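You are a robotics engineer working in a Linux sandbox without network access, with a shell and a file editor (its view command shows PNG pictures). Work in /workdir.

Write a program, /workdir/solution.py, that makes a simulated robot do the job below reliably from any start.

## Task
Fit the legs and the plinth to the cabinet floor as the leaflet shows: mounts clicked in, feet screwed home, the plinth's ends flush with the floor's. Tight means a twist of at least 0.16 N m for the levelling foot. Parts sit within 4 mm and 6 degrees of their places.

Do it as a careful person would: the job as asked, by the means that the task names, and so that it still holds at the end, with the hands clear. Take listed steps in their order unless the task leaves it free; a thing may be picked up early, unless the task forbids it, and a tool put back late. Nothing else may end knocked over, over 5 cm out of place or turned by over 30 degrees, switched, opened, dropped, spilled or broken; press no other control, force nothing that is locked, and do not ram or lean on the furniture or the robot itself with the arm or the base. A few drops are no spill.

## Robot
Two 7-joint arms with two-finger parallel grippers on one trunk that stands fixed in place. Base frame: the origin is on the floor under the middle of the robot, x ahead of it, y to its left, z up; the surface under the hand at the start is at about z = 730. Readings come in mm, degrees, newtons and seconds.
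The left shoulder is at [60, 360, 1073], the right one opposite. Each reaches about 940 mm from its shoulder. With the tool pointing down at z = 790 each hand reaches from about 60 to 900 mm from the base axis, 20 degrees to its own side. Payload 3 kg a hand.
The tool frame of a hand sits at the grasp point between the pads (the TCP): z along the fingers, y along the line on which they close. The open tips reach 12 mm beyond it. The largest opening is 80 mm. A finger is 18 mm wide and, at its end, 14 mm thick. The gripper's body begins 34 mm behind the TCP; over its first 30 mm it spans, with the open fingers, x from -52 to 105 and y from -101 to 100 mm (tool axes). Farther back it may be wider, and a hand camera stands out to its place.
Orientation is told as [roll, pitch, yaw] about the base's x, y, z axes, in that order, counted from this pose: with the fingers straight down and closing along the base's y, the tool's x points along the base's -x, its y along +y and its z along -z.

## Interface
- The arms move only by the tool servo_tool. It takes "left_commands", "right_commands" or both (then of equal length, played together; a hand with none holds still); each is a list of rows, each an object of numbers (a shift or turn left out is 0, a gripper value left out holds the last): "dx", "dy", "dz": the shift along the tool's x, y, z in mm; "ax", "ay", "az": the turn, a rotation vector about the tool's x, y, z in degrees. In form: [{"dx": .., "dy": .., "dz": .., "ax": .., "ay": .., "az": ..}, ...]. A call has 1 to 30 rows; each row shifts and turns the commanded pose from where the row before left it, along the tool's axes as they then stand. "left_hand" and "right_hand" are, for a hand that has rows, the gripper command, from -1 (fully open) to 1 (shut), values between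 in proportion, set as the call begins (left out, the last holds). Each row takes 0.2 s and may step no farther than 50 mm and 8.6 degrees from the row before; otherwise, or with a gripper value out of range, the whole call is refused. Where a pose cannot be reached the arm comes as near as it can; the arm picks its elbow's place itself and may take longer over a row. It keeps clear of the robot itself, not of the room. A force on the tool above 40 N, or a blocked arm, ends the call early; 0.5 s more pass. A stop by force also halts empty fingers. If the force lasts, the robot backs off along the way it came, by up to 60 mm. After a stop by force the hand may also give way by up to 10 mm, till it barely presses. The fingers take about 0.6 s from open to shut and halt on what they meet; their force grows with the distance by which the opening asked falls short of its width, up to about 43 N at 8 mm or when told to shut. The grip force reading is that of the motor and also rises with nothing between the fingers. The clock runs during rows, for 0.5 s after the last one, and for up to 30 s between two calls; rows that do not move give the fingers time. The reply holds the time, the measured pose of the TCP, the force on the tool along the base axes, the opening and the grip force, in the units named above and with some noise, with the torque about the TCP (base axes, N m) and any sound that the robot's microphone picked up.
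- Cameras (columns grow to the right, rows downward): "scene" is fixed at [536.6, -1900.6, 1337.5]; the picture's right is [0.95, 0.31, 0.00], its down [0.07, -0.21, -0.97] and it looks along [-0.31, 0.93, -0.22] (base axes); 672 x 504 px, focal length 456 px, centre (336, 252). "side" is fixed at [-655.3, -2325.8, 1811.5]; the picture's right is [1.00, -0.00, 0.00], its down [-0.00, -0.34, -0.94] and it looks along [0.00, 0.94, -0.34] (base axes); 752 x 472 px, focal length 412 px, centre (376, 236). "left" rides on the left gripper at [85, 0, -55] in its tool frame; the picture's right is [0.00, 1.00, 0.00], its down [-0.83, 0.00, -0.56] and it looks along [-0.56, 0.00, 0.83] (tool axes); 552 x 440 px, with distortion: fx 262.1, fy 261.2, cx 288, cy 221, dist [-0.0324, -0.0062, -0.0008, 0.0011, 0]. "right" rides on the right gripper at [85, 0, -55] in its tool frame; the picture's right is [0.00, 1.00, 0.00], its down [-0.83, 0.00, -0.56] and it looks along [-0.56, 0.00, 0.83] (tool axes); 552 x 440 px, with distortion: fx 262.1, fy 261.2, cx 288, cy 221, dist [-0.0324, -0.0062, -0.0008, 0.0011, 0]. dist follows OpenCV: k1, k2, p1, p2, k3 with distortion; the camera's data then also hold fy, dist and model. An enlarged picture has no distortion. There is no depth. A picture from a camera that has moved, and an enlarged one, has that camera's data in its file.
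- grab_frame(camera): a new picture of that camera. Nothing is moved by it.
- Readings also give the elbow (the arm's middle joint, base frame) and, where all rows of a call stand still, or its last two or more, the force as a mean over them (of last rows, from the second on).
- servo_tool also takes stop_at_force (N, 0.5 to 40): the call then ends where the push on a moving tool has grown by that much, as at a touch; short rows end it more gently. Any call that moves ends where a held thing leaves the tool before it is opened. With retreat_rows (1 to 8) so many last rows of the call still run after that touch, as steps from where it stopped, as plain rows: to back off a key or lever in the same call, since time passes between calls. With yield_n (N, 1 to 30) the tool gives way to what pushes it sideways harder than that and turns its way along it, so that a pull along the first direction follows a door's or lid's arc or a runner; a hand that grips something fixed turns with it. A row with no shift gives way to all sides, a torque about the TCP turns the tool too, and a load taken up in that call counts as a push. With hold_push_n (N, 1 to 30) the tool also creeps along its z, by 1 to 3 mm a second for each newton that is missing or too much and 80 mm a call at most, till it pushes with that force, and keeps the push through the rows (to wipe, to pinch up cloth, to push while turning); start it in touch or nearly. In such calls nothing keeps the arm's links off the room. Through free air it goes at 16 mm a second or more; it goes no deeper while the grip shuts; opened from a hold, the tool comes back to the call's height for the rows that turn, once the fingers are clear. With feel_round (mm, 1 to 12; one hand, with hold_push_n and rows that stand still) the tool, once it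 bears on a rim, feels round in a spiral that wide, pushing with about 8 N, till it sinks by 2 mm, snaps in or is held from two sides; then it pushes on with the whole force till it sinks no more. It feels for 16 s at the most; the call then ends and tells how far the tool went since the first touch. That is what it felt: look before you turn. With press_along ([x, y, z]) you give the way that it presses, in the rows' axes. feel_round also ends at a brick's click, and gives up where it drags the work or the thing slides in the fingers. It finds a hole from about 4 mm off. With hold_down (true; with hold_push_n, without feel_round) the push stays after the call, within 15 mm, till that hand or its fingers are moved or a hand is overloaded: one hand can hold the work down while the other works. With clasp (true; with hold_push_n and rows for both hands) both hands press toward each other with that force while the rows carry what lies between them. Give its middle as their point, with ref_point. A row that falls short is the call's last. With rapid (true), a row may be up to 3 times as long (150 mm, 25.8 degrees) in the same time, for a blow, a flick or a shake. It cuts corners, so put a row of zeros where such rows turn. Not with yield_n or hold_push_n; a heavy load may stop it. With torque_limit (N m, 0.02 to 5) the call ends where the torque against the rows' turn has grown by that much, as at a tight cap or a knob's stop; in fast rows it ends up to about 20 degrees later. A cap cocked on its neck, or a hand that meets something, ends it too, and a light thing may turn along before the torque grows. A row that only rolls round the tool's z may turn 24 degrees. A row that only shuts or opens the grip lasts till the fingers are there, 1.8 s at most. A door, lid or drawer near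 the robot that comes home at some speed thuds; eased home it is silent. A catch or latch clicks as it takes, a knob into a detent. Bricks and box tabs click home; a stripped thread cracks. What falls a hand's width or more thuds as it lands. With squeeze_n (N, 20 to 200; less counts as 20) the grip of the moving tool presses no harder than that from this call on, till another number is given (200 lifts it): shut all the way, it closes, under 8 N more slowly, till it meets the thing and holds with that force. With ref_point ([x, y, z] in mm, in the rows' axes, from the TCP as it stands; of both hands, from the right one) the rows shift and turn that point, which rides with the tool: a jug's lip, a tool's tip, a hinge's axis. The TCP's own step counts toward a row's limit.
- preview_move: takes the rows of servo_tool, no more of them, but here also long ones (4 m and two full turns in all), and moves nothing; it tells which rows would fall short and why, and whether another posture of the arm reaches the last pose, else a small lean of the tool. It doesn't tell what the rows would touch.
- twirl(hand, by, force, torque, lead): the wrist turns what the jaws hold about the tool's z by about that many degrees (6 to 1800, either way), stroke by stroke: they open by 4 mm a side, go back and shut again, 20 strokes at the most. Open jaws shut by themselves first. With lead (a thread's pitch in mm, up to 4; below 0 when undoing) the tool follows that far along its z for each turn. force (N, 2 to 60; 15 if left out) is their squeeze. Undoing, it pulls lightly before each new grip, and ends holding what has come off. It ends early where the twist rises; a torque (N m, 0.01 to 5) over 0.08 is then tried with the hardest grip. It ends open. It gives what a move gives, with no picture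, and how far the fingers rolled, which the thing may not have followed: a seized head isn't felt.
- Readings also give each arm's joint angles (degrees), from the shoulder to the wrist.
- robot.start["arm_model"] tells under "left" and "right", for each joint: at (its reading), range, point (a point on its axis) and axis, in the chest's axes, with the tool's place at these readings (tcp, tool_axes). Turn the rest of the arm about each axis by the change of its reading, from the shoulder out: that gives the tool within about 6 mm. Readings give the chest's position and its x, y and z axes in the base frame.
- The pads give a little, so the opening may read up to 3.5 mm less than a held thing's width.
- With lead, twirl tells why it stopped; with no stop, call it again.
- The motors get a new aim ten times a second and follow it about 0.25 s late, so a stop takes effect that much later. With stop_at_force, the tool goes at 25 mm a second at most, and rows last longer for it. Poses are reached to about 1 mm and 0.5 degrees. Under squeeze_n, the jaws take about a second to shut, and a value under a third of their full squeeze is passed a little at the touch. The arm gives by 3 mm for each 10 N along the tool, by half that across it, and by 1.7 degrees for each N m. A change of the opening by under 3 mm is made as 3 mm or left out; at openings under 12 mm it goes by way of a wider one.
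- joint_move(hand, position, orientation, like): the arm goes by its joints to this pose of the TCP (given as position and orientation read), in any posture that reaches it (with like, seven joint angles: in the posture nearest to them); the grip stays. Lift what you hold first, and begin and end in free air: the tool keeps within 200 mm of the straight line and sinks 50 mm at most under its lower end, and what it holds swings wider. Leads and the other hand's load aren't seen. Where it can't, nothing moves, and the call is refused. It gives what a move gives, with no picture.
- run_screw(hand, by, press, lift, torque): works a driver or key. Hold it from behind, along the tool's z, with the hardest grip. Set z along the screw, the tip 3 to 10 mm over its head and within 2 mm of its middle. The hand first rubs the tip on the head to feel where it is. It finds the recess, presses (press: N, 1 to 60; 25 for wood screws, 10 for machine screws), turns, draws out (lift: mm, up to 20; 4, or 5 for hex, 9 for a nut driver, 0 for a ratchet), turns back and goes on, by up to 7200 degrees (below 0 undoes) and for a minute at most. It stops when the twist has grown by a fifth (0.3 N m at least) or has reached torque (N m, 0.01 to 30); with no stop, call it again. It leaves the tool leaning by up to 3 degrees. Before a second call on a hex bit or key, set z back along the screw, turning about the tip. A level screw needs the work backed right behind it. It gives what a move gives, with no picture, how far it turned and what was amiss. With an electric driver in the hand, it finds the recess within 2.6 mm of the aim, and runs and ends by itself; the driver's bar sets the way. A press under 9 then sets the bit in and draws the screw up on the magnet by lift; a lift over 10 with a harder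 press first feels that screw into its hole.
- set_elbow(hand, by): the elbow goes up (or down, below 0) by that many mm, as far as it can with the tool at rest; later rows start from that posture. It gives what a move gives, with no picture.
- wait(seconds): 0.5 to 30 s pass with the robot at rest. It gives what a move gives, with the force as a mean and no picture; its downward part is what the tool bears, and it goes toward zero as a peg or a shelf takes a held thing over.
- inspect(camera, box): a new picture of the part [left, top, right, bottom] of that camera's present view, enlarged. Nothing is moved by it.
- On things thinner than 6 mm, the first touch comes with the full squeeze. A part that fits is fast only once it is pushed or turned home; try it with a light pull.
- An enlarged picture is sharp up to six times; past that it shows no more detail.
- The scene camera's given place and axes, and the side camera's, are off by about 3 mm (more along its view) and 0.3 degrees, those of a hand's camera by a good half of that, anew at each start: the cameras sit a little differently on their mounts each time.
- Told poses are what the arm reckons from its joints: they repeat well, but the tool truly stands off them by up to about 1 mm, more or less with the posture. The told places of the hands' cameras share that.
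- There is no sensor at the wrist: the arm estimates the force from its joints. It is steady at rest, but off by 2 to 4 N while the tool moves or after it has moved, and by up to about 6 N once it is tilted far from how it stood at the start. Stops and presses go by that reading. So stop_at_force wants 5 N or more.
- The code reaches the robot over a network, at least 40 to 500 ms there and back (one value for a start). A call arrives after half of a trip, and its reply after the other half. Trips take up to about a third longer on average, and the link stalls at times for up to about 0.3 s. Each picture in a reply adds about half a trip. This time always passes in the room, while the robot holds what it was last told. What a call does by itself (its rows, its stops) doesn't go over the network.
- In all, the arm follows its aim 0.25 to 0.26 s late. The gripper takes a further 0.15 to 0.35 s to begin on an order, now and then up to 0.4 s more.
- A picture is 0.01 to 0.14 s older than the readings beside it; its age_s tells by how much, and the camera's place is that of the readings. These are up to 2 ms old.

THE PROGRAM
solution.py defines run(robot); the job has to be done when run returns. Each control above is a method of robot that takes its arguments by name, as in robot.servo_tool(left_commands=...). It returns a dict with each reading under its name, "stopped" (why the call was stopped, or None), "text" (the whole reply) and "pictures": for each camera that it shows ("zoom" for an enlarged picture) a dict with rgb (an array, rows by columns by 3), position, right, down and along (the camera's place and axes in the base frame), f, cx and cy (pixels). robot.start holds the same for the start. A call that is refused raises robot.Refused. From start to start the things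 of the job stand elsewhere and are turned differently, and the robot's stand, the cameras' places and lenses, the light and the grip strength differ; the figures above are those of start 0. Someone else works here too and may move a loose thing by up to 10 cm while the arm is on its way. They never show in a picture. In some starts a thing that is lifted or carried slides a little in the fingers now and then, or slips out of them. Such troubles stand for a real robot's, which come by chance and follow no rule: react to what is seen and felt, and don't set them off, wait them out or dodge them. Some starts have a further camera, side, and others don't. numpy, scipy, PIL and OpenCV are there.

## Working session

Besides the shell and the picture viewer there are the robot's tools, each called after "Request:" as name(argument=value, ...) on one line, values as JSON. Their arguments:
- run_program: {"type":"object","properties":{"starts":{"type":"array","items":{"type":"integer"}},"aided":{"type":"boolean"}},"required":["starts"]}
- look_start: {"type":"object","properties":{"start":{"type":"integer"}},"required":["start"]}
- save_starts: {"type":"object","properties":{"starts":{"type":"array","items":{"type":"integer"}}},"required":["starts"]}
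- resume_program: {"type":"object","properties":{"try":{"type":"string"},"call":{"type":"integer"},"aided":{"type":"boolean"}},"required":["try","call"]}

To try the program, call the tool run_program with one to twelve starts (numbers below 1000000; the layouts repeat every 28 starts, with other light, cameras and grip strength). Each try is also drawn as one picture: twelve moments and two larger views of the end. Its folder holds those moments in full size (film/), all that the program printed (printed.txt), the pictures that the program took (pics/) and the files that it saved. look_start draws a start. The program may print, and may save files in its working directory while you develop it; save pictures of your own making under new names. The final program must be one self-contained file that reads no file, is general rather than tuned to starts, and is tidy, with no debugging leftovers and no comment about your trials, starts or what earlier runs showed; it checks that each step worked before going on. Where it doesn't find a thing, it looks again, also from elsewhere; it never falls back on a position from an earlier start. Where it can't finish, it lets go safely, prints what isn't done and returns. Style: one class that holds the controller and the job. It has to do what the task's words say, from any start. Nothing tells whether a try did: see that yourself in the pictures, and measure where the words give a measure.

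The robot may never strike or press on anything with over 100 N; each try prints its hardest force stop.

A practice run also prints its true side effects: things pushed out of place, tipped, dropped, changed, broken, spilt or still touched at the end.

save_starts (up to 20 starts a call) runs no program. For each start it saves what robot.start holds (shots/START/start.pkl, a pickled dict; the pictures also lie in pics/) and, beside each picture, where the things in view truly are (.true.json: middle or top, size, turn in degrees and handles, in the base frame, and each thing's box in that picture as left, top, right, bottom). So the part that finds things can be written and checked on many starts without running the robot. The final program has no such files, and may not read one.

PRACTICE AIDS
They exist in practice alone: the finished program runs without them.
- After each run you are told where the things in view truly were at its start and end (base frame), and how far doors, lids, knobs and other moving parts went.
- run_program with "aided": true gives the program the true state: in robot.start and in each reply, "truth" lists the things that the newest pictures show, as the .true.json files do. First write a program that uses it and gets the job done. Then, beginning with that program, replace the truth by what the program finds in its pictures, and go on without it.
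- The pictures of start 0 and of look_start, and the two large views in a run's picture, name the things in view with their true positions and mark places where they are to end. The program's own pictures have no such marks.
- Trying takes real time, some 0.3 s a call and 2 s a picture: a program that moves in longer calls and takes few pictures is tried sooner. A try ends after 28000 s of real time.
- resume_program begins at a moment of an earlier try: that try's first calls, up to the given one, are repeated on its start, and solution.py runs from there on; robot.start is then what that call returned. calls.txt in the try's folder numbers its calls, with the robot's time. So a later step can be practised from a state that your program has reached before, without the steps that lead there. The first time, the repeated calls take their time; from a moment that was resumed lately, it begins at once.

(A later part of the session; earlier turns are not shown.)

```bash
cd /workdir; cat > /tmp/tr.py <<'E'
import json,glob
for s in range(20):
    th={}
    for f in glob.glob(f'shots/{s}/pics/*.true.json'):
        d=json.load(open(f))
        if s==0: print(d.keys())
        for t in d['things']:
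            th[(t['name'],tuple(t['centre']))]=t
    print('---',s,len(th))
    for k in sorted(th):
        t=th[k]
        print('  ',t['name'],t['centre'],t['size'],t['yaw'],t['tilt'],t['foot_top_z'], {a:b for a,b in t.items() if a not in ('name','centre','size','yaw','tilt','foot_top_z','box')} or '')
E
python3 /tmp/tr.py | head -150
```

```text
dict_keys(['time_s', 'things'])
dict_keys(['time_s', 'things'])
dict_keys(['time_s', 'things'])
dict_keys(['time_s', 'things'])
--- 0 16
   cabinet leg [634.0, -33.0, 769.0] [29.0, 29.0, 78.0] 106.0 0 [730.0, 807.0] 
   cabinet leg [787.0, -51.0, 769.0] [29.0, 29.0, 78.0] -41.0 0 [730.0, 807.0] 
   cabinet leg [831.0, 137.0, 769.0] [29.0, 29.0, 78.0] 18.0 0 [730.0, 807.0] 
   cabinet leg [891.0, -49.0, 769.0] [29.0, 29.0, 78.0] -10.0 0 [730.0, 807.0] 
   leg board [611.0, -125.0, 740.0] [150.0, 260.0, 20.0] -90.0 0 [730.0, 750.0] 
   leg mount [399.0, 384.0, 747.0] [52.0, 52.0, 35.0] -74.0 0 [730.0, 765.0] 
   leg mount [403.0, 183.0, 747.0] [52.0, 52.0, 35.0] 175.0 0 [730.0, 765.0] 
   leg mount [576.0, 581.0, 747.0] [52.0, 52.0, 35.0] -27.0 0 [730.0, 765.0] 
   leg mount [688.0, 608.0, 747.0] [52.0, 52.0, 35.0] 121.0 0 [730.0, 765.0] 
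   levelling foot [357.0, -242.0, 744.0] [47.0, 47.0, 29.0] 48.0 0 [730.0, 759.0] 
   levelling foot [419.0, -105.0, 744.0] [47.0, 47.0, 29.0] 150.0 0 [730.0, 759.0] 
   levelling foot [528.0, -266.0, 744.0] [47.0, 47.0, 29.0] -128.0 0 [730.0, 759.0] 
   levelling foot [876.0, -164.0, 744.0] [47.0, 47.0, 29.0] 160.0 0 [730.0, 759.0] 
   plinth board [727.0, 181.0, 778.0] [300.0, 10.0, 85.0] -90.0 0 [736.0, 821.0] 
   plinth clip [392.0, 269.0, 747.0] [37.0, 64.0, 34.0] 45.0 0 [730.0, 764.0] 
   plinth clip [471.0, 469.0, 747.0] [37.0, 64.0, 34.0] -102.0 0 [730.0, 764.0] 
--- 1 16
   cabinet leg [438.0, -285.0, 769.0] [29.0, 29.0, 78.0] 27.0 0 [730.0, 807.0] 
   cabinet leg [542.0, -320.0, 769.0] [29.0, 29.0, 78.0] 35.0 0 [730.0, 807.0] 
   cabinet leg [775.0, -479.0, 769.0] [29.0, 29.0, 78.0] 139.0 0 [730.0, 807.0] 
   cabinet leg [921.0, -235.0, 769.0] [29.0, 29.0, 78.0] -113.0 0 [730.0, 807.0] 
   leg mount [662.0, 358.0, 747.0] [52.0, 52.0, 35.0] -150.0 0 [730.0, 765.0] 
   leg mount [684.0, 98.0, 748.0] [52.0, 52.0, 35.0] 110.0 28 [720.0, 775.0] 
   leg mount [739.0, 228.0, 754.0] [52.0, 52.0, 35.0] -91.0 0 [737.0, 772.0] 
   leg mount [821.0, 138.0, 754.0] [52.0, 52.0, 35.0] -91.0 0 [737.0, 772.0] 
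   levelling foot [485.0, -428.0, 744.0] [47.0, 47.0, 29.0] -102.0 0 [730.0, 759.0] 
   levelling foot [496.0, -212.0, 744.0] [47.0, 47.0, 29.0] 91.0 0 [730.0, 759.0] 
   levelling foot [517.0, -111.0, 744.0] [47.0, 47.0, 29.0] 35.0 0 [730.0, 759.0] 
   levelling foot [596.0, -505.0, 744.0] [47.0, 47.0, 29.0] -37.0 0 [730.0, 759.0] 
   mount board [780.0, 183.0, 739.0] [170.0, 160.0, 18.0] -91.0 0 [730.0, 748.0] 
   plinth board [817.0, -113.0, 778.0] [300.0, 10.0, 85.0] -89.0 0 [736.0, 821.0] 
   plinth clip [486.0, 112.0, 747.0] [37.0, 64.0, 34.0] 95.0 0 [730.0, 764.0] 
   plinth clip [499.0, 206.0, 747.0] [37.0, 64.0, 34.0] 68.0 0 [730.0, 764.0] 
--- 2 16
   cabinet leg [322.0, -127.0, 769.0] [29.0, 29.0, 78.0] 15.0 0 [730.0, 807.0] 
   cabinet leg [575.0, -411.0, 769.0] [29.0, 29.0, 78.0] 171.0 0 [730.0, 807.0] 
   cabinet leg [800.0, -171.0, 769.0] [29.0, 29.0, 78.0] -97.0 0 [730.0, 807.0] 
   cabinet leg [854.0, -138.0, 769.0] [29.0, 29.0, 78.0] 37.0 0 [730.0, 807.0] 
   leg board [611.0, -225.0, 740.0] [150.0, 260.0, 20.0] -90.0 0 [730.0, 750.0] 
   leg mount [332.0, 295.0, 747.0] [52.0, 52.0, 35.0] -132.0 0 [730.0, 765.0] 
   leg mount [365.0, 145.0, 747.0] [52.0, 52.0, 35.0] 90.0 0 [730.0, 765.0] 
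   leg mount [567.0, 270.0, 748.0] [52.0, 52.0, 35.0] 88.0 27 [720.0, 776.0] 
   leg mount [703.0, 291.0, 754.0] [52.0, 52.0, 35.0] -90.0 0 [737.0, 772.0] 
   levelling foot [378.0, 62.0, 744.0] [47.0, 47.0, 29.0] 60.0 0 [730.0, 759.0] 
   levelling foot [395.0, -255.0, 744.0] [47.0, 47.0, 29.0] -70.0 0 [730.0, 759.0] 
   levelling foot [420.0, -40.0, 744.0] [47.0, 47.0, 29.0] -171.0 0 [730.0, 759.0] 
   levelling foot [841.0, 0.0, 744.0] [47.0, 47.0, 29.0] 81.0 0 [730.0, 759.0] 
   plinth board [721.0, 63.0, 778.0] [300.0, 10.0, 85.0] -93.0 0 [736.0, 821.0] 
   plinth clip [444.0, 407.0, 747.0] [37.0, 64.0, 34.0] -171.0 0 [730.0, 764.0] 
   plinth clip [606.0, 497.0, 747.0] [37.0, 64.0, 34.0] 115.0 0 [730.0, 764.0] 
--- 3 16
   cabinet leg [444.0, -265.0, 769.0] [29.0, 29.0, 78.0] -155.0 0 [730.0, 807.0] 
   cabinet leg [707.0, -507.0, 769.0] [29.0, 29.0, 78.0] 142.0 0 [730.0, 807.0] 
   cabinet leg [761.0, -365.0, 775.0] [29.0, 29.0, 78.0] -90.0 0 [736.0, 813.0] 
   cabinet leg [905.0, -192.0, 769.0] [29.0, 29.0, 78.0] 94.0 0 [730.0, 807.0] 
   leg board [661.0, -325.0, 740.0] [150.0, 260.0, 20.0] -90.0 0 [730.0, 750.0] 
   leg mount [587.0, 397.0, 747.0] [52.0, 52.0, 35.0] 174.0 0 [730.0, 765.0] 
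   leg mount [707.0, 414.0, 747.0] [52.0, 52.0, 35.0] -10.0 0 [730.0, 765.0] 
   leg mount [793.0, 210.0, 748.0] [52.0, 52.0, 35.0] -90.0 27 [720.0, 775.0] 
   leg mount [896.0, -87.0, 747.0] [52.0, 52.0, 35.0] 180.0 0 [730.0, 765.0] 
   levelling foot [421.0, -413.0, 744.0] [47.0, 47.0, 29.0] 110.0 0 [730.0, 759.0] 
   levelling foot [445.0, -108.0, 744.0] [47.0, 47.0, 29.0] 158.0 0 [730.0, 759.0] 
   levelling foot [575.0, -470.0, 744.0] [47.0, 47.0, 29.0] -151.0 0 [730.0, 759.0] 
   levelling foot [916.0, -271.0, 744.0] [47.0, 47.0, 29.0] 100.0 0 [730.0, 759.0] 
   plinth board [776.0, -63.0, 778.0] [300.0, 10.0, 85.0] -91.0 0 [736.0, 821.0] 
   plinth clip [449.0, 10.0, 747.0] [37.0, 64.0, 34.0] 177.0 0 [730.0, 764.0] 
   plinth clip [476.0, 190.0, 747.0] [37.0, 64.0, 34.0] -168.0 0 [730.0, 764.0] 
--- 4 16
   cabinet floor [586.0, -100.0, 747.0] [300.0, 180.0, 17.0] -90.0 0 [739.0, 756.0] 
   cabinet leg [445.0, -296.0, 769.0] [29.0, 29.0, 78.0] 44.0 0 [730.0, 807.0] 
   cabinet leg [535.0, -515.0, 769.0] [29.0, 29.0, 78.0] -79.0 0 [730.0, 807.0] 
   cabinet leg [802.0, -275.0, 769.0] [29.0, 29.0, 78.0] 165.0 0 [730.0, 807.0] 
   cabinet leg [803.0, -134.0, 769.0] [29.0, 29.0, 78.0] -175.0 0 [730.0, 807.0] 
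   leg mount [523.0, 172.0, 747.0] [52.0, 52.0, 35.0] 38.0 0 [730.0, 765.0] 
   leg mount [550.0, 329.0, 747.0] [52.0, 52.0, 35.0] -46.0 0 [730.0, 765.0] 
   leg mount [662.0, 334.0, 747.0] [52.0, 52.0, 35.0] -77.0 0 [730.0, 765.0] 
   leg mount [842.0, -45.0, 747.0] [52.0, 52.0, 35.0] 91.0 0 [730.0, 765.0] 
   levelling foot [366.0, -279.0, 744.0] [47.0, 47.0, 29.0] -6.0 0 [730.0, 759.0] 
   levelling foot [409.0, -142.0, 744.0] [47.0, 47.0, 29.0] 150.0 0 [730.0, 759.0] 
   levelling foot [738.0, -542.0, 744.0] [47.0, 47.0, 29.0] -52.0 0 [730.0, 759.0] 
   levelling foot [846.0, -340.0, 744.0] [47.0, 47.0, 29.0] 63.0 0 [730.0, 759.0] 
   plinth board [717.0, -71.0, 778.0] [300.0, 10.0, 85.0] -92.0 0 [736.0, 821.0] 
   plinth clip [411.0, 146.0, 747.0] [37.0, 64.0, 34.0] -109.0 0 [730.0, 764.0] 
   plinth clip [427.0, 297.0, 747.0] [37.0, 64.0, 34.0] 167.0 0 [730.0, 764.0] 
--- 5 16
   cabinet floor [586.0, 250.0, 747.0] [300.0, 180.0, 17.0] -90.0 0 [739.0, 756.0] 
   cabinet leg [592.0, -214.0, 769.0] [29.0, 29.0, 78.0] -99.0 0 [730.0, 807.0] 
   cabinet leg [651.0, 15.0, 775.0] [29.0, 29.0, 78.0] -90.0 0 [736.0, 813.0] 
   cabinet leg [877.0, 37.0, 769.0] [29.0, 29.0, 78.0] 60.0 0 [730.0, 807.0] 
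   cabinet leg [913.0, 160.0, 769.0] [29.0, 29.0, 78.0] -178.0 0 [730.0, 807.0] 
   leg mount [515.0, 482.0, 747.0] [52.0, 52.0, 35.0] -23.0 0 [730.0, 765.0] 
   leg mount [593.0, 652.0, 747.0] [52.0, 52.0, 35.0] 179.0 0 [730.0, 765.0] 
   leg mount [672.0, 656.0, 747.0] [52.0, 52.0, 35.0] 7.0 0 [730.0, 765.0] 
   leg mount [826.0, 227.0, 747.0] [52.0, 52.0, 35.0] 55.0 0 [730.0, 765.0] 
   levelling foot [400.0, 203.0, 744.0] [47.0, 47.0, 29.0] 86.0 0 [730.0, 759.0] 
   levelling foot [462.0, 40.0, 746.0] [47.0, 47.0, 29.0] 62.0 39 [716.0, 775.0] 
   levelling foot [527.0, -174.0, 744.0] [47.0, 47.0, 29.0] 125.0 0 [730.0, 759.0] 
   levelling foot [761.0, -112.0, 746.0] [47.0, 47.0, 29.0] 133.0 39 [716.0, 775.0] 
   plinth board [719.0, 274.0, 778.0] [300.0, 10.0, 85.0] -88.0 0 [736.0, 821.0] 
   plinth clip [389.0, 283.0, 747.0] [37.0, 64.0, 34.0] 37.0 0 [730.0, 764.0] 
   plinth clip [412.0, 522.0, 747.0] [37.0, 64.0, 34.0] 90.0 0 [730.0, 764.0] 
--- 6 16
   cabinet leg [459.0, -155.0, 769.0] [29.0, 29.0, 78.0] -5.0 0 [730.0, 807.0] 
   cabinet leg [595.0, -454.0, 769.0] [29.0, 29.0, 78.0] 97.0 0 [730.0, 807.0] 
   cabinet leg [700.0, -481.0, 769.0] [29.0, 29.0, 78.0] -108.0 0 [730.0, 807.0] 
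   cabinet leg [856.0, -152.0, 769.0] [29.0, 29.0, 78.0] -169.0 0 [730.0, 807.0] 
   leg board [661.0, -325.0, 740.0] [150.0, 260.0, 20.0] -90.0 0 [730.0, 750.0] 
   leg mount [389.0, 215.0, 747.0] [52.0, 52.0, 35.0] -76.0 0 [730.0, 765.0] 
   leg mount [466.0, 307.0, 747.0] [52.0, 52.0, 35.0] 121.0 0 [730.0, 765.0] 
   leg mount [570.0, 184.0, 747.0] [52.0, 52.0, 35.0] -110.0 0 [730.0, 765.0] 
   leg mount [736.0, 402.0, 747.0] [52.0, 52.0, 35.0] 99.0 0 [730.0, 765.0] 
   levelling foot [392.0, -378.0, 744.0] [47.0, 47.0, 29.0] -34.0 0 [730.0, 759.0] 
   levelling foot [416.0, -228.0, 744.0] [47.0, 47.0, 29.0] -60.0 0 [730.0, 759.0] 
   levelling foot [448.0, 6.0, 744.0] [47.0, 47.0, 29.0] 91.0 0 [730.0, 759.0] 
   levelling foot [873.0, -302.0, 744.0] [47.0, 47.0, 29.0] 120.0 0 [730.0, 759.0] 
   plinth board [775.0, -76.0, 778.0] [300.0, 10.0, 85.0] -94.0 0 [736.0, 821.0] 
   plinth clip [466.0, 100.0, 747.0] [37.0, 64.0, 34.0] 51.0 0 [730.0, 764.0] 
   plinth clip [566.0, 311.0, 747.0] [37.0, 64.0, 34.0] -80.0 0 [730.0, 764.0] 
--- 7 16
   cabinet leg [406.0, -190.0, 769.0] [29.0, 29.0, 78.0] 179.0 0 [730.0, 807.0] 
   cabinet leg [467.0, -188.0, 769.0] [29.0, 29.0, 78.0] -4.0 0 [730.0, 807.0] 
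   cabinet leg [841.0, -312.0, 769.0] [29.0, 29.0, 78.0] 1.0 0 [730.0, 807.0] 
   cabinet leg [892.0, -271.0, 769.0] [29.0, 29.0, 78.0] 103.0 0 [730.0, 807.0] 
   leg board [611.0, -325.0, 740.0] [150.0, 260.0, 20.0] -90.0 0 [730.0, 750.0] 
   leg mount [304.0, 163.0, 747.0] [52.0, 52.0, 35.0] -125.0 0 [730.0, 765.0] 
   leg mount [408.0, 47.0, 747.0] [52.0, 52.0, 35.0] 44.0 0 [730.0, 765.0] 
   leg mount [621.0, 382.0, 747.0] [52.0, 52.0, 35.0] 140.0 0 [730.0, 765.0] 
   leg mount [709.0, 418.0, 747.0] [52.0, 52.0, 35.0] 177.0 0 [730.0, 765.0] 
   levelling foot [383.0, -35.0, 744.0] [47.0, 47.0, 29.0] 109.0 0 [730.0, 759.0] 
   levelling foot [560.0, -462.0, 744.0] [47.0, 47.0, 29.0] -23.0 0 [730.0, 759.0] 
   levelling foot [699.0, -469.0, 744.0] [47.0, 47.0, 29.0] -54.0 0 [730.0, 759.0] 
   levelling foot [886.0, -124.0, 744.0] [47.0, 47.0, 29.0] -81.0 0 [730.0, 759.0] 
   mount board [661.0, 235.0, 739.0] [170.0, 160.0, 18.0] -90.0 0 [730.0, 748.0] 
   plinth board [727.0, -58.0, 778.0] [300.0, 10.0, 85.0] -96.0 0 [736.0, 821.0] 
   plinth clip [522.0, 195.0, 747.0] [37.0, 64.0, 34.0] -68.0 0 [730.0, 764.0] 
--- 8 16
   cabinet leg [410.0, -221.0, 769.0] [29.0, 29.0, 78.0] 95.0 0 [730.0, 807.0] 
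   cabinet leg [497.0, -187.0, 769.0] [29.0, 29.0, 78.0] -17.0 0 [730.0, 807.0] 
   cabinet leg [644.0, -330.0, 769.0] [29.0, 29.0, 78.0] 116.0 0 [730.0, 807.0] 
   cabinet leg [725.0, -329.0, 769.0] [29.0, 29.0, 78.0] 15.0 0 [730.0, 807.0] 
   leg board [661.0, -175.0, 740.0] [150.0, 260.0, 20.0] -90.0 0 [730.0, 750.0] 
   leg mount [574.0, 299.0, 747.0] [52.0, 52.0, 35.0] -57.0 0 [730.0, 765.0] 
   leg mount [725.0, 533.0, 747.0] [52.0, 52.0, 35.0] -107.0 0 [730.0, 765.0] 
   leg mount [768.0, 333.0, 754.0] [52.0, 52.0, 35.0] -84.0 0 [737.0, 772.0] 
   levelling foot [354.0, -22.0, 744.0] [47.0, 47.0, 29.0] 152.0 0 [730.0, 759.0] Traceback (most recent call last):
  File "/tmp/tr.py", line 12, in <module>
    print('  ',t['name'],t['centre'],t['size'],t['yaw'],t['tilt'],t['foot_top_z'], {a:b for a,b in t.items() if a not in ('name','centre','size','yaw','tilt','foot_top_z','box')} or '')
    ~~~~~^^^^^^^^^^^^^^^^^^^^^^^^^^^^^^^^^^^^^^^^^^^^^^^^^^^^^^^^^^^^^^^^^^^^^^^^^^^^^^^^^^^^^^^^^^^^^^^^^^^^^^^^^^^^^^^^^^^^^^^^^^^^^^^^^^^^^^^^^^^^^^^^^^^^^^^^^^^^^^^^^^^^^^^^^^^^^^^^
BrokenPipeError: [Errno 32] Broken pipe
```

```bash
mkdir -p /workdir/dev; cd /workdir; cat > dev/base.py <<'E'
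import numpy as np, cv2, time, pickle
from scipy.spatial.transform import Rotation as Rot
R0=np.diag([-1.,1.,-1.])
def rmat(o): return Rot.from_euler('xyz',o,degrees=True).as_matrix()@R0
def rpy(R): return Rot.from_matrix(R@R0).as_euler('xyz',degrees=True)
class B:
    def __init__(s,robot):
        s.r=robot; s.last=robot.start; s.n=0
    def pose(s,h):
        return np.array(s.last[h+'_position'],float), rmat(s.last[h+'_orientation'])
    def rows(s,p0,Ra,p1,Rb,step=40,astep=8,minrows=1):
        rv=Rot.from_matrix(Ra.T@Rb).as_rotvec()
        n=int(max(minrows,np.ceil(np.linalg.norm(p1-p0)/step),np.ceil(np.degrees(np.linalg.norm(rv))/astep)))
        out=[];R=Ra
        for i in range(n):
            d=R.T@((p1-p0)/n); a=np.degrees(rv/n)
            out.append(dict(dx=d[0],dy=d[1],dz=d[2],ax=a[0],ay=a[1],az=a[2]))
            R=R@Rot.from_rotvec(rv/n).as_matrix()
        return [{k:float(v) for k,v in r.items()} for r in out]
    def move(s,h,p,o=None,grip=None,step=40,astep=8,minrows=1,show=False,**kw):
        p0,Ra=s.pose(h)
        Rb=Ra if o is None else (rmat(o) if np.ndim(o)==1 else o)
        rows=s.rows(p0,Ra,np.array(p,float),Rb,step,astep,minrows)
        while rows:
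            a=dict(kw); a[h+'_commands']=rows[:30]; rows=rows[30:]
            if grip is not None: a[h+'_hand']=grip
            s.last=s.r.servo_tool(**a)
            if s.last['stopped']: print('STOP',s.last['stopped']); break
        if show: print(s.last['text'])
        else: s.st(h)
        return s.last
    def st(s,h):
        l=s.last
        print(f"t={l['time']:.1f}",h,l[h+'_position'],l[h+'_orientation'],'F',l[h+'_ft_force'],'T',l[h+'_ft_torque'],'gap',l[h+'_finger_gap'],l[h+'_grasp_force'],'q',l[h+'_joint angles'])
    def grab(s,cam,name=None):
        r=s.r.grab_frame(camera=cam); p=r['pictures'][cam]
        if name: s.save(p,name,r)
        return p
    def zoom(s,cam,box,name=None):
        r=s.r.inspect(camera=cam,box=[int(b) for b in box]); p=r['pictures']['zoom']
        if name: s.save(p,name,r)
        return p
    def save(s,p,name,r=None):
        cv2.imwrite(name+'.png',p['rgb'][:,:,::-1])
        q=dict(p); q['truth']=r.get('truth') if r else None
        pickle.dump(q,open(name+'.pkl','wb'))
E
cat > dev/e1.py <<'E'
def run(robot):
    b=B(robot)
    r=b.move('left',[700,480,1050],[0,0,0],show=True)
    print(r.keys(), r['pictures'].keys())
    p=b.grab('left','a0')
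    p=b.zoom('left',[100,150,450,440],'a1')
    print({k:(v if k!='rgb' else v.shape) for k,v in p.items()})
    b.move('left',[680,480,1100],[0,-30,0])
    p=b.grab('left','a2')
    p=b.zoom('left',[138,40,438,280],'a3')
    p=b.zoom('left',[138,40,288,160],'a4')
    p=b.zoom('left',[288,40,438,160],'a5')
    p=b.zoom('left',[138,140,288,260],'a6')
    p=b.zoom('left',[288,140,438,260],'a7')
    print(robot.grab_frame(camera='left')['text'])
    print(robot.grab_frame(camera='left').get('truth'))
E
cat dev/base.py dev/e1.py > solution.py
```

```text
(no output)
```

Request:
run_program(starts=[0], aided=true)

```text
start 0: the program ran to its end; ended at 5 s after 12 calls; force stops 0; side effects: none; picture: runs/003_start0/film.png
truly, at the start (base frame, mm): cabinet leg middle [787.0, -51.0, 769.0], turned -41.0 degrees; cabinet leg middle [831.0, 137.0, 769.0], turned 18.0 degrees; cabinet leg middle [634.0, -33.0, 769.0], turned 106.0 degrees; cabinet leg middle [891.0, -49.0, 769.0], turned -10.0 degrees; plinth clip middle [471.0, 469.0, 747.0], turned -102.0 degrees; plinth clip middle [392.0, 269.0, 747.0], turned 45.0 degrees; plinth board middle [727.0, 181.0, 778.0], turned -90.0 degrees; leg mount middle [576.0, 581.0, 747.0], turned -27.0 degrees; levelling foot middle [876.0, -164.0, 744.0], turned 160.0 degrees; leg mount middle [403.0, 183.0, 747.0], turned 175.0 degrees; levelling foot middle [357.0, -242.0, 744.0], turned 48.0 degrees; leg mount middle [399.0, 384.0, 747.0], turned -74.0 degrees; levelling foot middle [528.0, -266.0, 744.0], turned -128.0 degrees; leg mount middle [688.0, 608.0, 747.0], turned 121.0 degrees; levelling foot middle [419.0, -105.0, 744.0], turned 150.0 degrees; leg board middle [611.0, -125.0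, 740.0], turned -90.0 degrees
truly, at the end (base frame, mm): cabinet leg middle [787.0, -51.0, 769.0], turned -41.0 degrees; cabinet leg middle [831.0, 137.0, 769.0], turned 18.0 degrees; cabinet leg middle [634.0, -33.0, 769.0], turned 106.0 degrees; cabinet leg middle [891.0, -49.0, 769.0], turned -10.0 degrees; plinth clip middle [471.0, 469.0, 747.0], turned -102.0 degrees; plinth clip middle [392.0, 269.0, 747.0], turned 45.0 degrees; plinth board middle [727.0, 181.0, 778.0], turned -90.0 degrees; leg mount middle [576.0, 581.0, 747.0], turned -27.0 degrees; levelling foot middle [876.0, -164.0, 744.0], turned 160.0 degrees; leg mount middle [403.0, 183.0, 747.0], turned 175.0 degrees; levelling foot middle [357.0, -242.0, 744.0], turned 48.0 degrees; leg mount middle [399.0, 384.0, 747.0], turned -74.0 degrees; levelling foot middle [528.0, -266.0, 744.0], turned -128.0 degrees; leg mount middle [688.0, 608.0, 747.0], turned 121.0 degrees; levelling foot middle [419.0, -105.0, 744.0], turned 150.0 degrees; leg board middle [611.0, -125.0, 740.0], turned -90.0 degrees
78.3, 'cx': 298.0, 'cy': 105.0, 'age_s': 0.036, 'rgb': (443, 552, 3)}
t=3.7 left [679.4, 479.8, 1099.4] [0.3, -30.1, -0.2] F [-0.5, -1.0, -1.3] T [-0.02, -0.13, -0.17] gap 80.0 0.0 q [-8.6, 1.3, -2.6, 123.2, 12.4, 26.4, -21.0]
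taken
[{'name': 'cabinet leg', 'centre': [787.0, -51.0, 769.0], 'size': [29.0, 29.0, 78.0], 'yaw': -41.0, 'tilt': 0, 'foot_top_z': [730.0, 807.0]}, {'name': 'cabinet leg', 'centre': [831.0, 137.0, 769.0], 'size': [29.0, 29.0, 78.0], 'yaw': 18.0, 'tilt': 0, 'foot_top_z': [730.0, 807.0]}, {'name': 'cabinet leg', 'centre': [634.0, -33.0, 769.0], 'size': [29.0, 29.0, 78.0], 'yaw': 106.0, 'tilt': 0, 'foot_top_z': [730.0, 807.0]}, {'name': 'cabinet leg', 'centre': [891.0, -49.0, 769.0], 'size': [29.0, 29.0, 78.0], 'yaw': -10.0, 'tilt': 0, 'foot_top_z': [730.0, 807.0]}, {'name': 'plinth clip', 'centre': [471.0, 469.0, 747.0], 'size': [37.0, 64.0, 34.0], 'yaw': -102.0, 'tilt': 0, 'foot_top_z': [730.0, 764.0]}, {'name': 'plinth clip', 'centre': [392.0, 269.0, 747.0], 'size': [37.0, 64.0, 34.0], 'yaw': 45.0, 'tilt': 0, 'foot_top_z': [730.0, 764.0]}, {'name': 'plinth board', 'centre': [727.0, 181.0, 778.0], 'size': [300.0, 10.0, 85.0], 'yaw': -90.0, 'tilt': 0, 'foot_top_z': [736.0, 821.0]}, {'name': 'leg mount', 'centre': [576.0, 581.0, 747.0], 'size': [52.0, 52.0, 35.0], 'yaw': -27.0, 'tilt': 0, 'foot_top_z': [730.0, 765.0]}, {'name': 'levelling foot', 'centre': [876.0, -164.0, 744.0], 'size': [47.0, 47.0, 29.0], 'yaw': 160.0, 'tilt': 0, 'foot_top_z': [730.0, 759.0]}, {'name': 'leg mount', 'centre': [403.0, 183.0, 747.0], 'size': [52.0, 52.0, 35.0], 'yaw': 175.0, 'tilt': 0, 'foot_top_z': [730.0, 765.0]}, {'name': 'levelling foot', 'centre': [357.0, -242.0, 744.0], 'size': [47.0, 47.0, 29.0], 'yaw': 48.0, 'tilt': 0, 'foot_top_z': [730.0, 759.0]}, {'name': 'leg mount', 'centre': [399.0, 384.0, 747.0], 'size': [52.0, 52.0, 35.0], 'yaw': -74.0, 'tilt': 0, 'foot_top_z': [730.0, 765.0]}, {'name': 'levelling foot', 'centre': [528.0, -266.0, 744.0], 'size': [47.0, 47.0, 29.0], 'yaw': -128.0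, 'tilt': 0, 'foot_top_z': [730.0, 759.0]}, {'name': 'leg mount', 'centre': [688.0, 608.0, 747.0], 'size': [52.0, 52.0, 35.0], 'yaw': 121.0, 'tilt': 0, 'foot_top_z': [730.0, 765.0]}, {'name': 'levelling foot', 'centre': [419.0, -105.0, 744.0], 'size': [47.0, 47.0, 29.0], 'yaw': 150.0, 'tilt': 0, 'foot_top_z': [730.0, 759.0]}, {'name': 'leg board', 'centre': [611.0, -125.0, 740.0], 'size': [150.0, 260.0, 20.0], 'yaw': -90.0, 'tilt': 0, 'foot_top_z': [730.0, 750.0]}]
```

```bash
cd /workdir; ls -R runs/003_start0; cat runs/003_start0/printed.txt | cut -c1-600; cat runs/003_start0/calls.txt | cut -c1-300
```

```text
runs/003_start0:
a0.pkl
a0.png
a1.pkl
a1.png
a2.pkl
a2.png
a3.pkl
a3.png
a4.pkl
a4.png
a5.pkl
a5.png
a6.pkl
a6.png
a7.pkl
a7.png
calls.txt
film
film.png
pics
printed.txt
solution.py

runs/003_start0/film:
00_0s.png
01_0s.png
02_0s.png
03_0s.png
04_0s.png
05_0s.png
06_5s.png
07_5s.png
08_5s.png
09_5s.png
10_5s.png
11_5s.png

runs/003_start0/pics:
000_left.json
000_left.png
000_right.json
000_right.png
000_scene.json
000_scene.png
000_side.json
000_side.png
002_left.json
002_left.png
003_zoom.json
003_zoom.png
005_left.json
005_left.png
006_zoom.json
006_zoom.png
007_zoom.json
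007_zoom.png
008_zoom.json
008_zoom.png
009_zoom.json
009_zoom.png
010_zoom.json
010_zoom.png
011_left.json
011_left.png
012_left.json
012_left.png
time: 1.8
left_position: [700.7, 479.9, 1050.5]
left_orientation: [-0.1, 0.1, -0.1]
left_ft_force: [-1.9, -0.8, -1.5]
left_ft_torque: [0.13, -0.26, -0.04]
left_finger_gap: 80.0
left_grasp_force: 0.0
left_joint angles: [-7.3, 19.1, -3.8, 95.9, 1.5, 65.1, -11.6]
left_elbow: [238.9, 388.1, 1345.0]
right_position: [625.2, -285.0, 1027.3]
right_orientation: [0.1, 0.0, -0.1]
right_ft_force: [0.6, 0.0, 0.2]
right_ft_torque: [0.05, -0.01, 0.04]
right_finger_gap: 80.0
right_grasp_force: 0.0
right_joint angles: [5.5, 6.3, 2.1, 117.3, -0.2, 56.5, 7.8]
right_elbow: [176.0, -346.1, 1378.1]
left joints allow a turn about the tool's z of: [200.0, -130.0]
chest position: [-0.2, 0.1, 1073.1]
chest axes: [[1.0, 0.0, 0.0001], [0.0, 1.0, 0.0001], [-0.0001, -0.0001, 1.0]]
dict_keys(['stopped', 'text', 'time', 'left_position', 'left_orientation', 'left_ft_force', 'left_ft_torque', 'left_finger_gap', 'left_grasp_force', 'left_joint angles', 'left_elbow', 'right_position', 'right_orientation', 'right_ft_force', 'right_ft_torque', 'right_finger_gap', 'right_grasp_force', 'right_joint angles', 'right_elbow', "left joints allow a turn about the tool's z of", 'chest position', 'chest axes', 'truth', 'pictures']) dict_keys([])
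{'position': array([ 615.2,  480.2, 1104.9]), 'right': array([ 3.e-04,  1.e+00, -6.e-04]), 'down': array([8.272e-01, 1.000e-04, 5.620e-01]), 'along': array([ 5.620e-01, -7.000e-04, -8.272e-01]), 'f': 378.3, 'cx': 298.0, 'cy': 105.0, 'age_s': 0.036, 'rgb': (443, 552, 3)}
t=3.7 left [679.4, 479.8, 1099.4] [0.3, -30.1, -0.2] F [-0.5, -1.0, -1.3] T [-0.02, -0.13, -0.17] gap 80.0 0.0 q [-8.6, 1.3, -2.6, 123.2, 12.4, 26.4, -21.0]
taken
[{'name': 'cabinet leg', 'centre': [787.0, -51.0, 769.0], 'size': [29.0, 29.0, 78.0], 'yaw': -41.0, 'tilt': 0, 'foot_top_z': [730.0, 807.0]}, {'name': 'cabinet leg', 'centre': [831.0, 137.0, 769.0], 'size': [29.0, 29.0, 78.0], 'yaw': 18.0, 'tilt': 0, 'foot_top_z': [730.0, 807.0]}, {'name': 'cabinet leg', 'centre': [634.0, -33.0, 769.0], 'size': [29.0, 29.0, 78.0], 'yaw': 106.0, 'tilt': 0, 'foot_top_z': [730.0, 807.0]}, {'name': 'cabinet leg', 'centre': [891.0, -49.0, 769.0], 'size': [29.0, 29.0, 78.0], 'yaw': -10.0, 'tilt': 0, 'foot_top_z': [730.0, 807.0]}, {'name': 'plinth clip', 'centre': [4
1 1.8 s servo_tool
2 1.9 s grab_frame
3 2.1 s inspect
4 3.7 s servo_tool
5 3.8 s grab_frame
6 4.0 s inspect
7 4.1 s inspect
8 4.3 s inspect
9 4.4 s inspect
10 4.6 s inspect
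11 4.7 s grab_frame
12 4.9 s grab_frame
```

View /workdir/runs/003_start0/film.png

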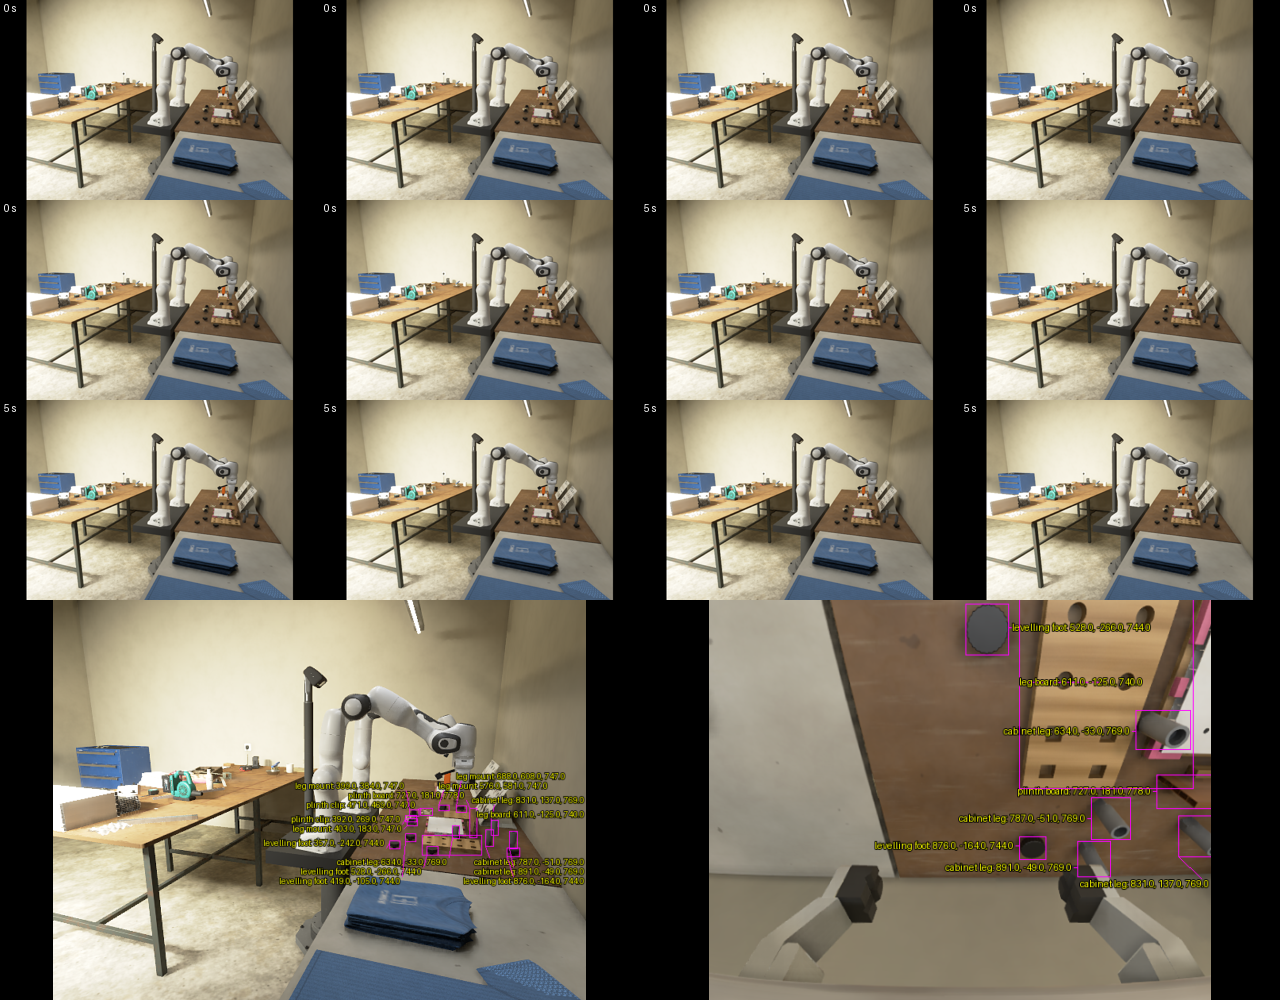

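```bash
cd /workdir; cat > dev/mt.py <<'E'
import sys,cv2,numpy as np
# usage: mt.py out cols [-r] [-s scale] files...
a=sys.argv[1:]; out=a[0]; cols=int(a[1]); a=a[2:]; rot=False; sc=1
while a[0].startswith('-'):
    if a[0]=='-r': rot=True; a=a[1:]
    elif a[0]=='-s': sc=float(a[1]); a=a[2:]
ims=[]
for f in a:
    im=cv2.imread(f)
    if rot: im=cv2.rotate(im,cv2.ROTATE_180)
    if sc!=1: im=cv2.resize(im,None,fx=sc,fy=sc,interpolation=cv2.INTER_AREA if sc<1 else cv2.INTER_CUBIC)
    cv2.putText(im,f.split('/')[-1][:-4],(4,14),0,0.5,(0,0,255),1)
    ims.append(im)
H=max(i.shape[0] for i in ims);W=max(i.shape[1] for i in ims)
rows=(len(ims)+cols-1)//cols
o=np.zeros((H*rows,W*cols,3),np.uint8)
for k,i in enumerate(ims): o[k//cols*H:k//cols*H+i.shape[0],k%cols*W:k%cols*W+i.shape[1]]=i
cv2.imwrite(out,o)
E
python3 dev/mt.py /tmp/m.png 2 -r runs/003_start0/a{0,1,2,3}.png
```

```text
(no output)
```

View /tmp/m.png

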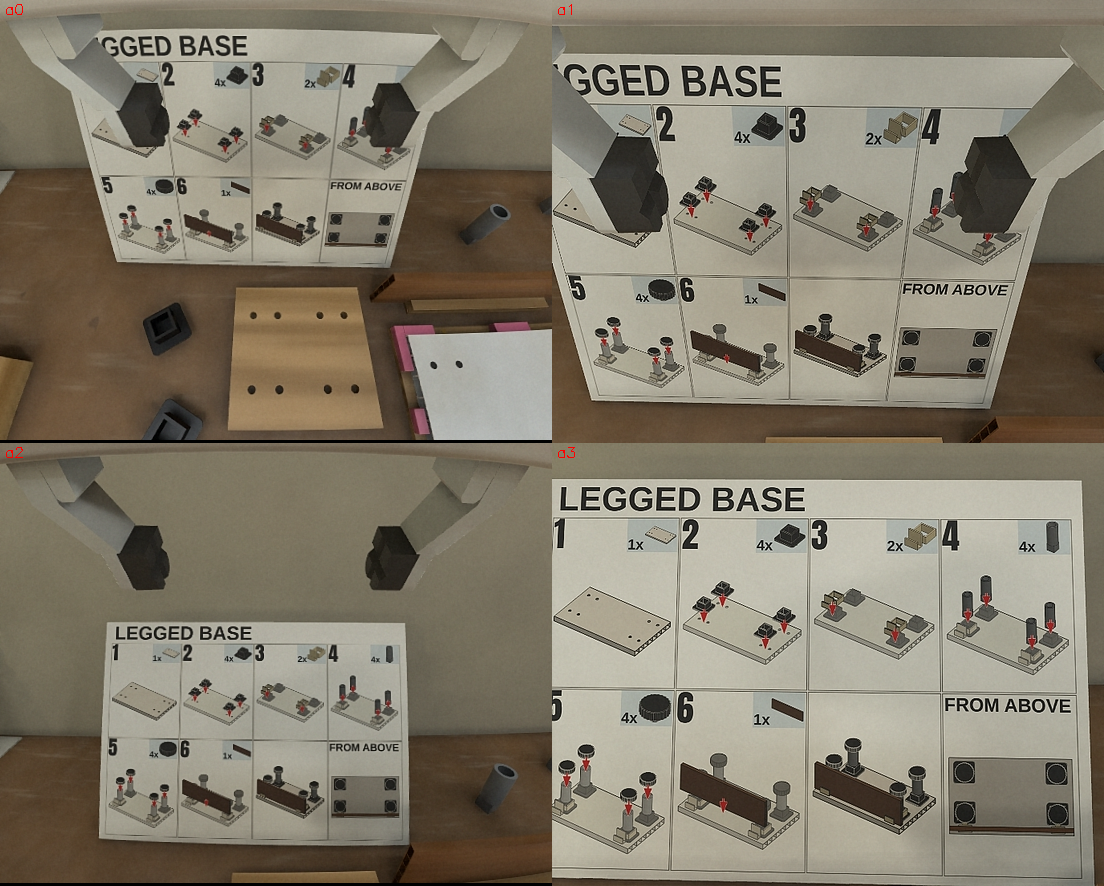

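```bash
cd /workdir; cat >> dev/base.py <<'E'
def proj(p,X):
    X=np.atleast_2d(np.array(X,float))-p['position']
    z=X@p['along']; x=X@p['right']/z; y=X@p['down']/z
    if 'dist' in p:
        k1,k2,p1,p2,k3=p['dist']; r2=x*x+y*y; g=1+k1*r2+k2*r2*r2+k3*r2**3
        x,y=x*g+2*p1*x*y+p2*(r2+2*x*x), y*g+p1*(r2+2*y*y)+2*p2*x*y
    return np.stack([p['cx']+p['f']*x,p['cy']+p.get('fy',p['f'])*y],1)
CAMT=np.array([85,0,-55.]); ALONG=np.array([-0.5624,0,0.8269])
def campose(target,dist,elev,az):
    """tool pose such that the camera looks at target from dist; elev = angle below horizontal; az = heading of view"""
    pitch=-(55.8-elev)
    R=rmat([0,pitch,az])
    a=R@ALONG
    c=np.array(target,float)-a*dist
    return c-R@CAMT,R
E
cat > dev/e1.py <<'E'
def run(robot):
    b=B(robot)
    b.move('left',[700,480,1080],[0,0,0])
    b.move('left',[680,480,1100],[0,-30,0])
    p=b.grab('left','a2')
    # panels (picture is upside down)
    xs=[552-105,552-180,552-256,552-331,552-408]; ys=[440-202,440-297,440-395]
    for j in range(2):
        for i in range(4):
            b.zoom('left',[xs[i+1]-6,ys[j+1]-3,xs[i]+6,ys[j]+3],f'p{j}{i}')
    def view(h,t,d,e,az,name,half=60):
        p,R=campose(t,d,e,az); b.move(h,p,R)
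        pic=b.grab(h,name+'w')
        u,v=proj(pic,t)[0]
        b.zoom(h,[u-half,v-half*0.8,u+half,v+half*0.8],name)
    b.move('left',[500,480,1000],[0,0,0])
    view('left',[471,469,747],190,75,0,'clipA',70)
    view('left',[471,469,747],200,45,0,'clipB',70)
    view('left',[471,469,747],200,45,-50,'clipC',70)
    view('left',[471,469,747],200,40,50,'clipD',70)
    view('left',[576,581,747],190,80,0,'mountA',70)
    view('left',[576,581,747],200,40,0,'mountB',70)
    b.move('left',[500,480,1050],[0,0,0])
    view('right',[528,-266,744],200,75,0,'footA',60)
    view('right',[528,-266,744],220,38,0,'footB',60)
    b.move('right',[500,-200,1000],[0,0,0])
    view('right',[634,-33,790],200,85,0,'legA',60)
    view('right',[634,-33,770],240,45,30,'legB',70)
E
cat dev/base.py dev/e1.py > solution.py
```

```text
(no output)
```

Request:
run_program(starts=[0], aided=true)

```text
start 0: the program ran to its end; ended at 36 s after 44 calls; force stops 0; side effects: none; picture: runs/004_start0/film.png
truly, at the start (base frame, mm): cabinet leg middle [787.0, -51.0, 769.0], turned -41.0 degrees; cabinet leg middle [831.0, 137.0, 769.0], turned 18.0 degrees; cabinet leg middle [634.0, -33.0, 769.0], turned 106.0 degrees; cabinet leg middle [891.0, -49.0, 769.0], turned -10.0 degrees; plinth clip middle [471.0, 469.0, 747.0], turned -102.0 degrees; plinth clip middle [392.0, 269.0, 747.0], turned 45.0 degrees; plinth board middle [727.0, 181.0, 778.0], turned -90.0 degrees; leg mount middle [576.0, 581.0, 747.0], turned -27.0 degrees; levelling foot middle [876.0, -164.0, 744.0], turned 160.0 degrees; leg mount middle [403.0, 183.0, 747.0], turned 175.0 degrees; levelling foot middle [357.0, -242.0, 744.0], turned 48.0 degrees; leg mount middle [399.0, 384.0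, 747.0], turned -74.0 degrees; levelling foot middle [528.0, -266.0, 744.0], turned -128.0 degrees; leg mount middle [688.0, 608.0, 747.0], turned 121.0 degrees; levelling foot middle [419.0, -105.0, 744.0], turned 150.0 degrees; leg board middle [611.0, -125.0, 740.0], turned -90.0 degrees
truly, at the end (base frame, mm): cabinet leg middle [787.0, -51.0, 769.0], turned -41.0 degrees; cabinet leg middle [831.0, 137.0, 769.0], turned 18.0 degrees; cabinet leg middle [634.0, -33.0, 769.0], turned 106.0 degrees; cabinet leg middle [891.0, -49.0, 769.0], turned -10.0 degrees; plinth clip middle [471.0, 469.0, 747.0], turned -102.0 degrees; plinth clip middle [392.0, 269.0, 747.0], turned 45.0 degrees; plinth board middle [727.0, 181.0, 778.0], turned -90.0 degrees; leg mount middle [576.0, 581.0, 747.0], turned -27.0 degrees; levelling foot middle [876.0, -164.0, 744.0], turned 160.0 degrees; leg mount middle [403.0, 183.0, 747.0], turned 175.0 degrees; levelling foot middle [357.0, -242.0, 744.0], turned 48.0 degrees; leg mount middle [399.0, 384.0, 747.0], turned -74.0 degrees; levelling foot middle [528.0, -266.0, 744.0], turned -128.0 degrees; leg mount middle [688.0, 608.0, 747.0], turned 121.0 degrees; levelling foot middle [419.0, -105.0, 744.0], turned 150.0 degrees; leg board middle [611.0, -125.0, 740.0], turned -90.0 degrees
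t=1.8 left [700.4, 480.6, 1080.6] [-0.1, 0.1, -0.1] F [-1.6, -0.9, -1.4] T [0.18, -0.23, 0.0] gap 80.0 0.0 q [-7.3, 18.0, -4.0, 93.0, 1.4, 69.1, -11.6]
t=3.5 left [679.4, 478.7, 1099.0] [0.3, -30.1, -0.2] F [-0.9, 0.3, -0.3] T [-0.2, -0.12, -0.13] gap 80.0 0.0 q [-8.3, 1.4, -2.8, 123.3, 12.3, 26.2, -20.8]
t=6.7 left [499.7, 480.0, 1001.1] [-0.3, -0.3, 0.0] F [-1.7, 0.6, -1.3] T [-0.21, -0.12, -0.18] gap 80.0 0.1 q [-11.1, -10.5, -4.2, 141.7, -0.6, 48.6, -14.9]
t=8.1 left [484.5, 468.6, 850.8] [0.2, 19.4, 0.1] F [-1.5, -0.4, -1.0] T [-0.1, -0.22, -0.18] gap 80.0 0.1 q [-9.9, 13.4, -3.1, 135.6, -4.8, 50.0, -9.2]
t=10.2 left [422.7, 469.0, 849.6] [-0.2, -10.8, -0.1] F [-1.2, 0.8, -1.4] T [-0.29, -0.14, -0.27] gap 80.0 0.2 q [-11.3, -0.1, -0.7, 164.9, 27.1, 5.3, -38.9]
t=12.5 left [439.8, 505.4, 850.3] [-0.2, -10.6, -50.0] F [-1.3, -2.0, -1.3] T [0.1, -0.15, 0.08] gap 80.0 0.1 q [-16.5, 3.2, -3.7, 155.4, 30.4, 20.6, -98.6]
t=16.2 left [435.3, 426.4, 845.5] [-0.1, -16.0, 50.6] F [-1.6, 1.5, -0.9] T [-0.3, -0.22, -0.11] gap 80.0 0.1 q [78.9, 14.5, -75.3, 165.1, 25.6, 2.0, 30.3]
t=18.7 left [598.5, 579.4, 849.8] [0.0, 24.2, -0.5] F [-2.3, -1.1, -2.0] T [-0.08, 0.16, -0.07] gap 80.0 0.1 q [12.3, 42.0, -37.3, 99.3, 15.8, 69.7, -31.4]
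t=20.8 left [520.3, 581.0, 846.0] [0.0, -16.2, 0.2] F [-0.8, 1.6, -1.1] T [-0.36, -0.19, -0.06] gap 80.0 0.0 q [1.2, 17.4, -21.7, 139.8, 54.1, 14.1, -70.2]
t=23.2 left [500.4, 480.9, 1049.6] [0.1, 0.4, 0.0] F [-2.1, 0.6, -1.0] T [-0.17, -0.18, -0.19] gap 80.0 0.1 q [17.3, -16.3, -31.3, 137.1, -10.2, 57.7, -7.3]
t=24.9 right [538.4, -265.8, 857.3] [0.0, 19.3, -0.2] F [1.0, 0.2, 0.2] T [0.04, -0.02, 0.03] gap 80.0 0.0 q [6.5, 18.9, 3.7, 125.4, 2.7, 54.8, 8.4]
t=27.4 right [452.2, -266.4, 853.1] [0.0, -17.9, 0.1] F [0.4, 1.1, 0.6] T [0.03, 0.11, 0.05] gap 80.0 0.0 q [22.2, 4.5, -20.0, 158.2, -67.0, -0.8, 69.6]
t=30.3 right [500.4, -200.5, 999.7] [0.0, -0.2, 0.3] F [-0.8, 0.2, 0.8] T [0.02, -0.14, -0.09] gap 80.0 0.1 q [33.8, -8.5, -13.8, 139.5, -2.8, 48.6, 21.7]
t=33.1 right [663.6, -32.7, 900.4] [0.3, 29.3, 0.0] F [-1.2, -1.0, 1.7] T [0.03, -0.22, 0.07] gap 80.0 0.1 q [27.8, 57.0, -6.0, 53.4, 16.6, 97.0, 21.4]
t=36.2 right [568.2, -71.6, 901.3] [-0.3, -10.5, 30.0] F [2.0, 0.3, 2.1] T [0.22, 0.07, 0.01] gap 80.0 0.0 q [36.8, 16.7, -7.0, 127.7, 3.8, 25.3, -3.0]
```

```bash
cd /workdir; R=runs/004_start0; python3 dev/mt.py /tmp/m.png 2 -r $R/p0{0,1,2,3}.png;  python3 dev/mt.py /tmp/m2.png 2 -r $R/p1{0,1,2,3}.png; python3 dev/mt.py /tmp/m3.png 3 -r $R/{clipA,clipB,clipC,clipD,mountA,mountB}.png; python3 dev/mt.py /tmp/m4.png 2 -r $R/{footA,footB,legA,legB}.png
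```

```text
(no output)
```

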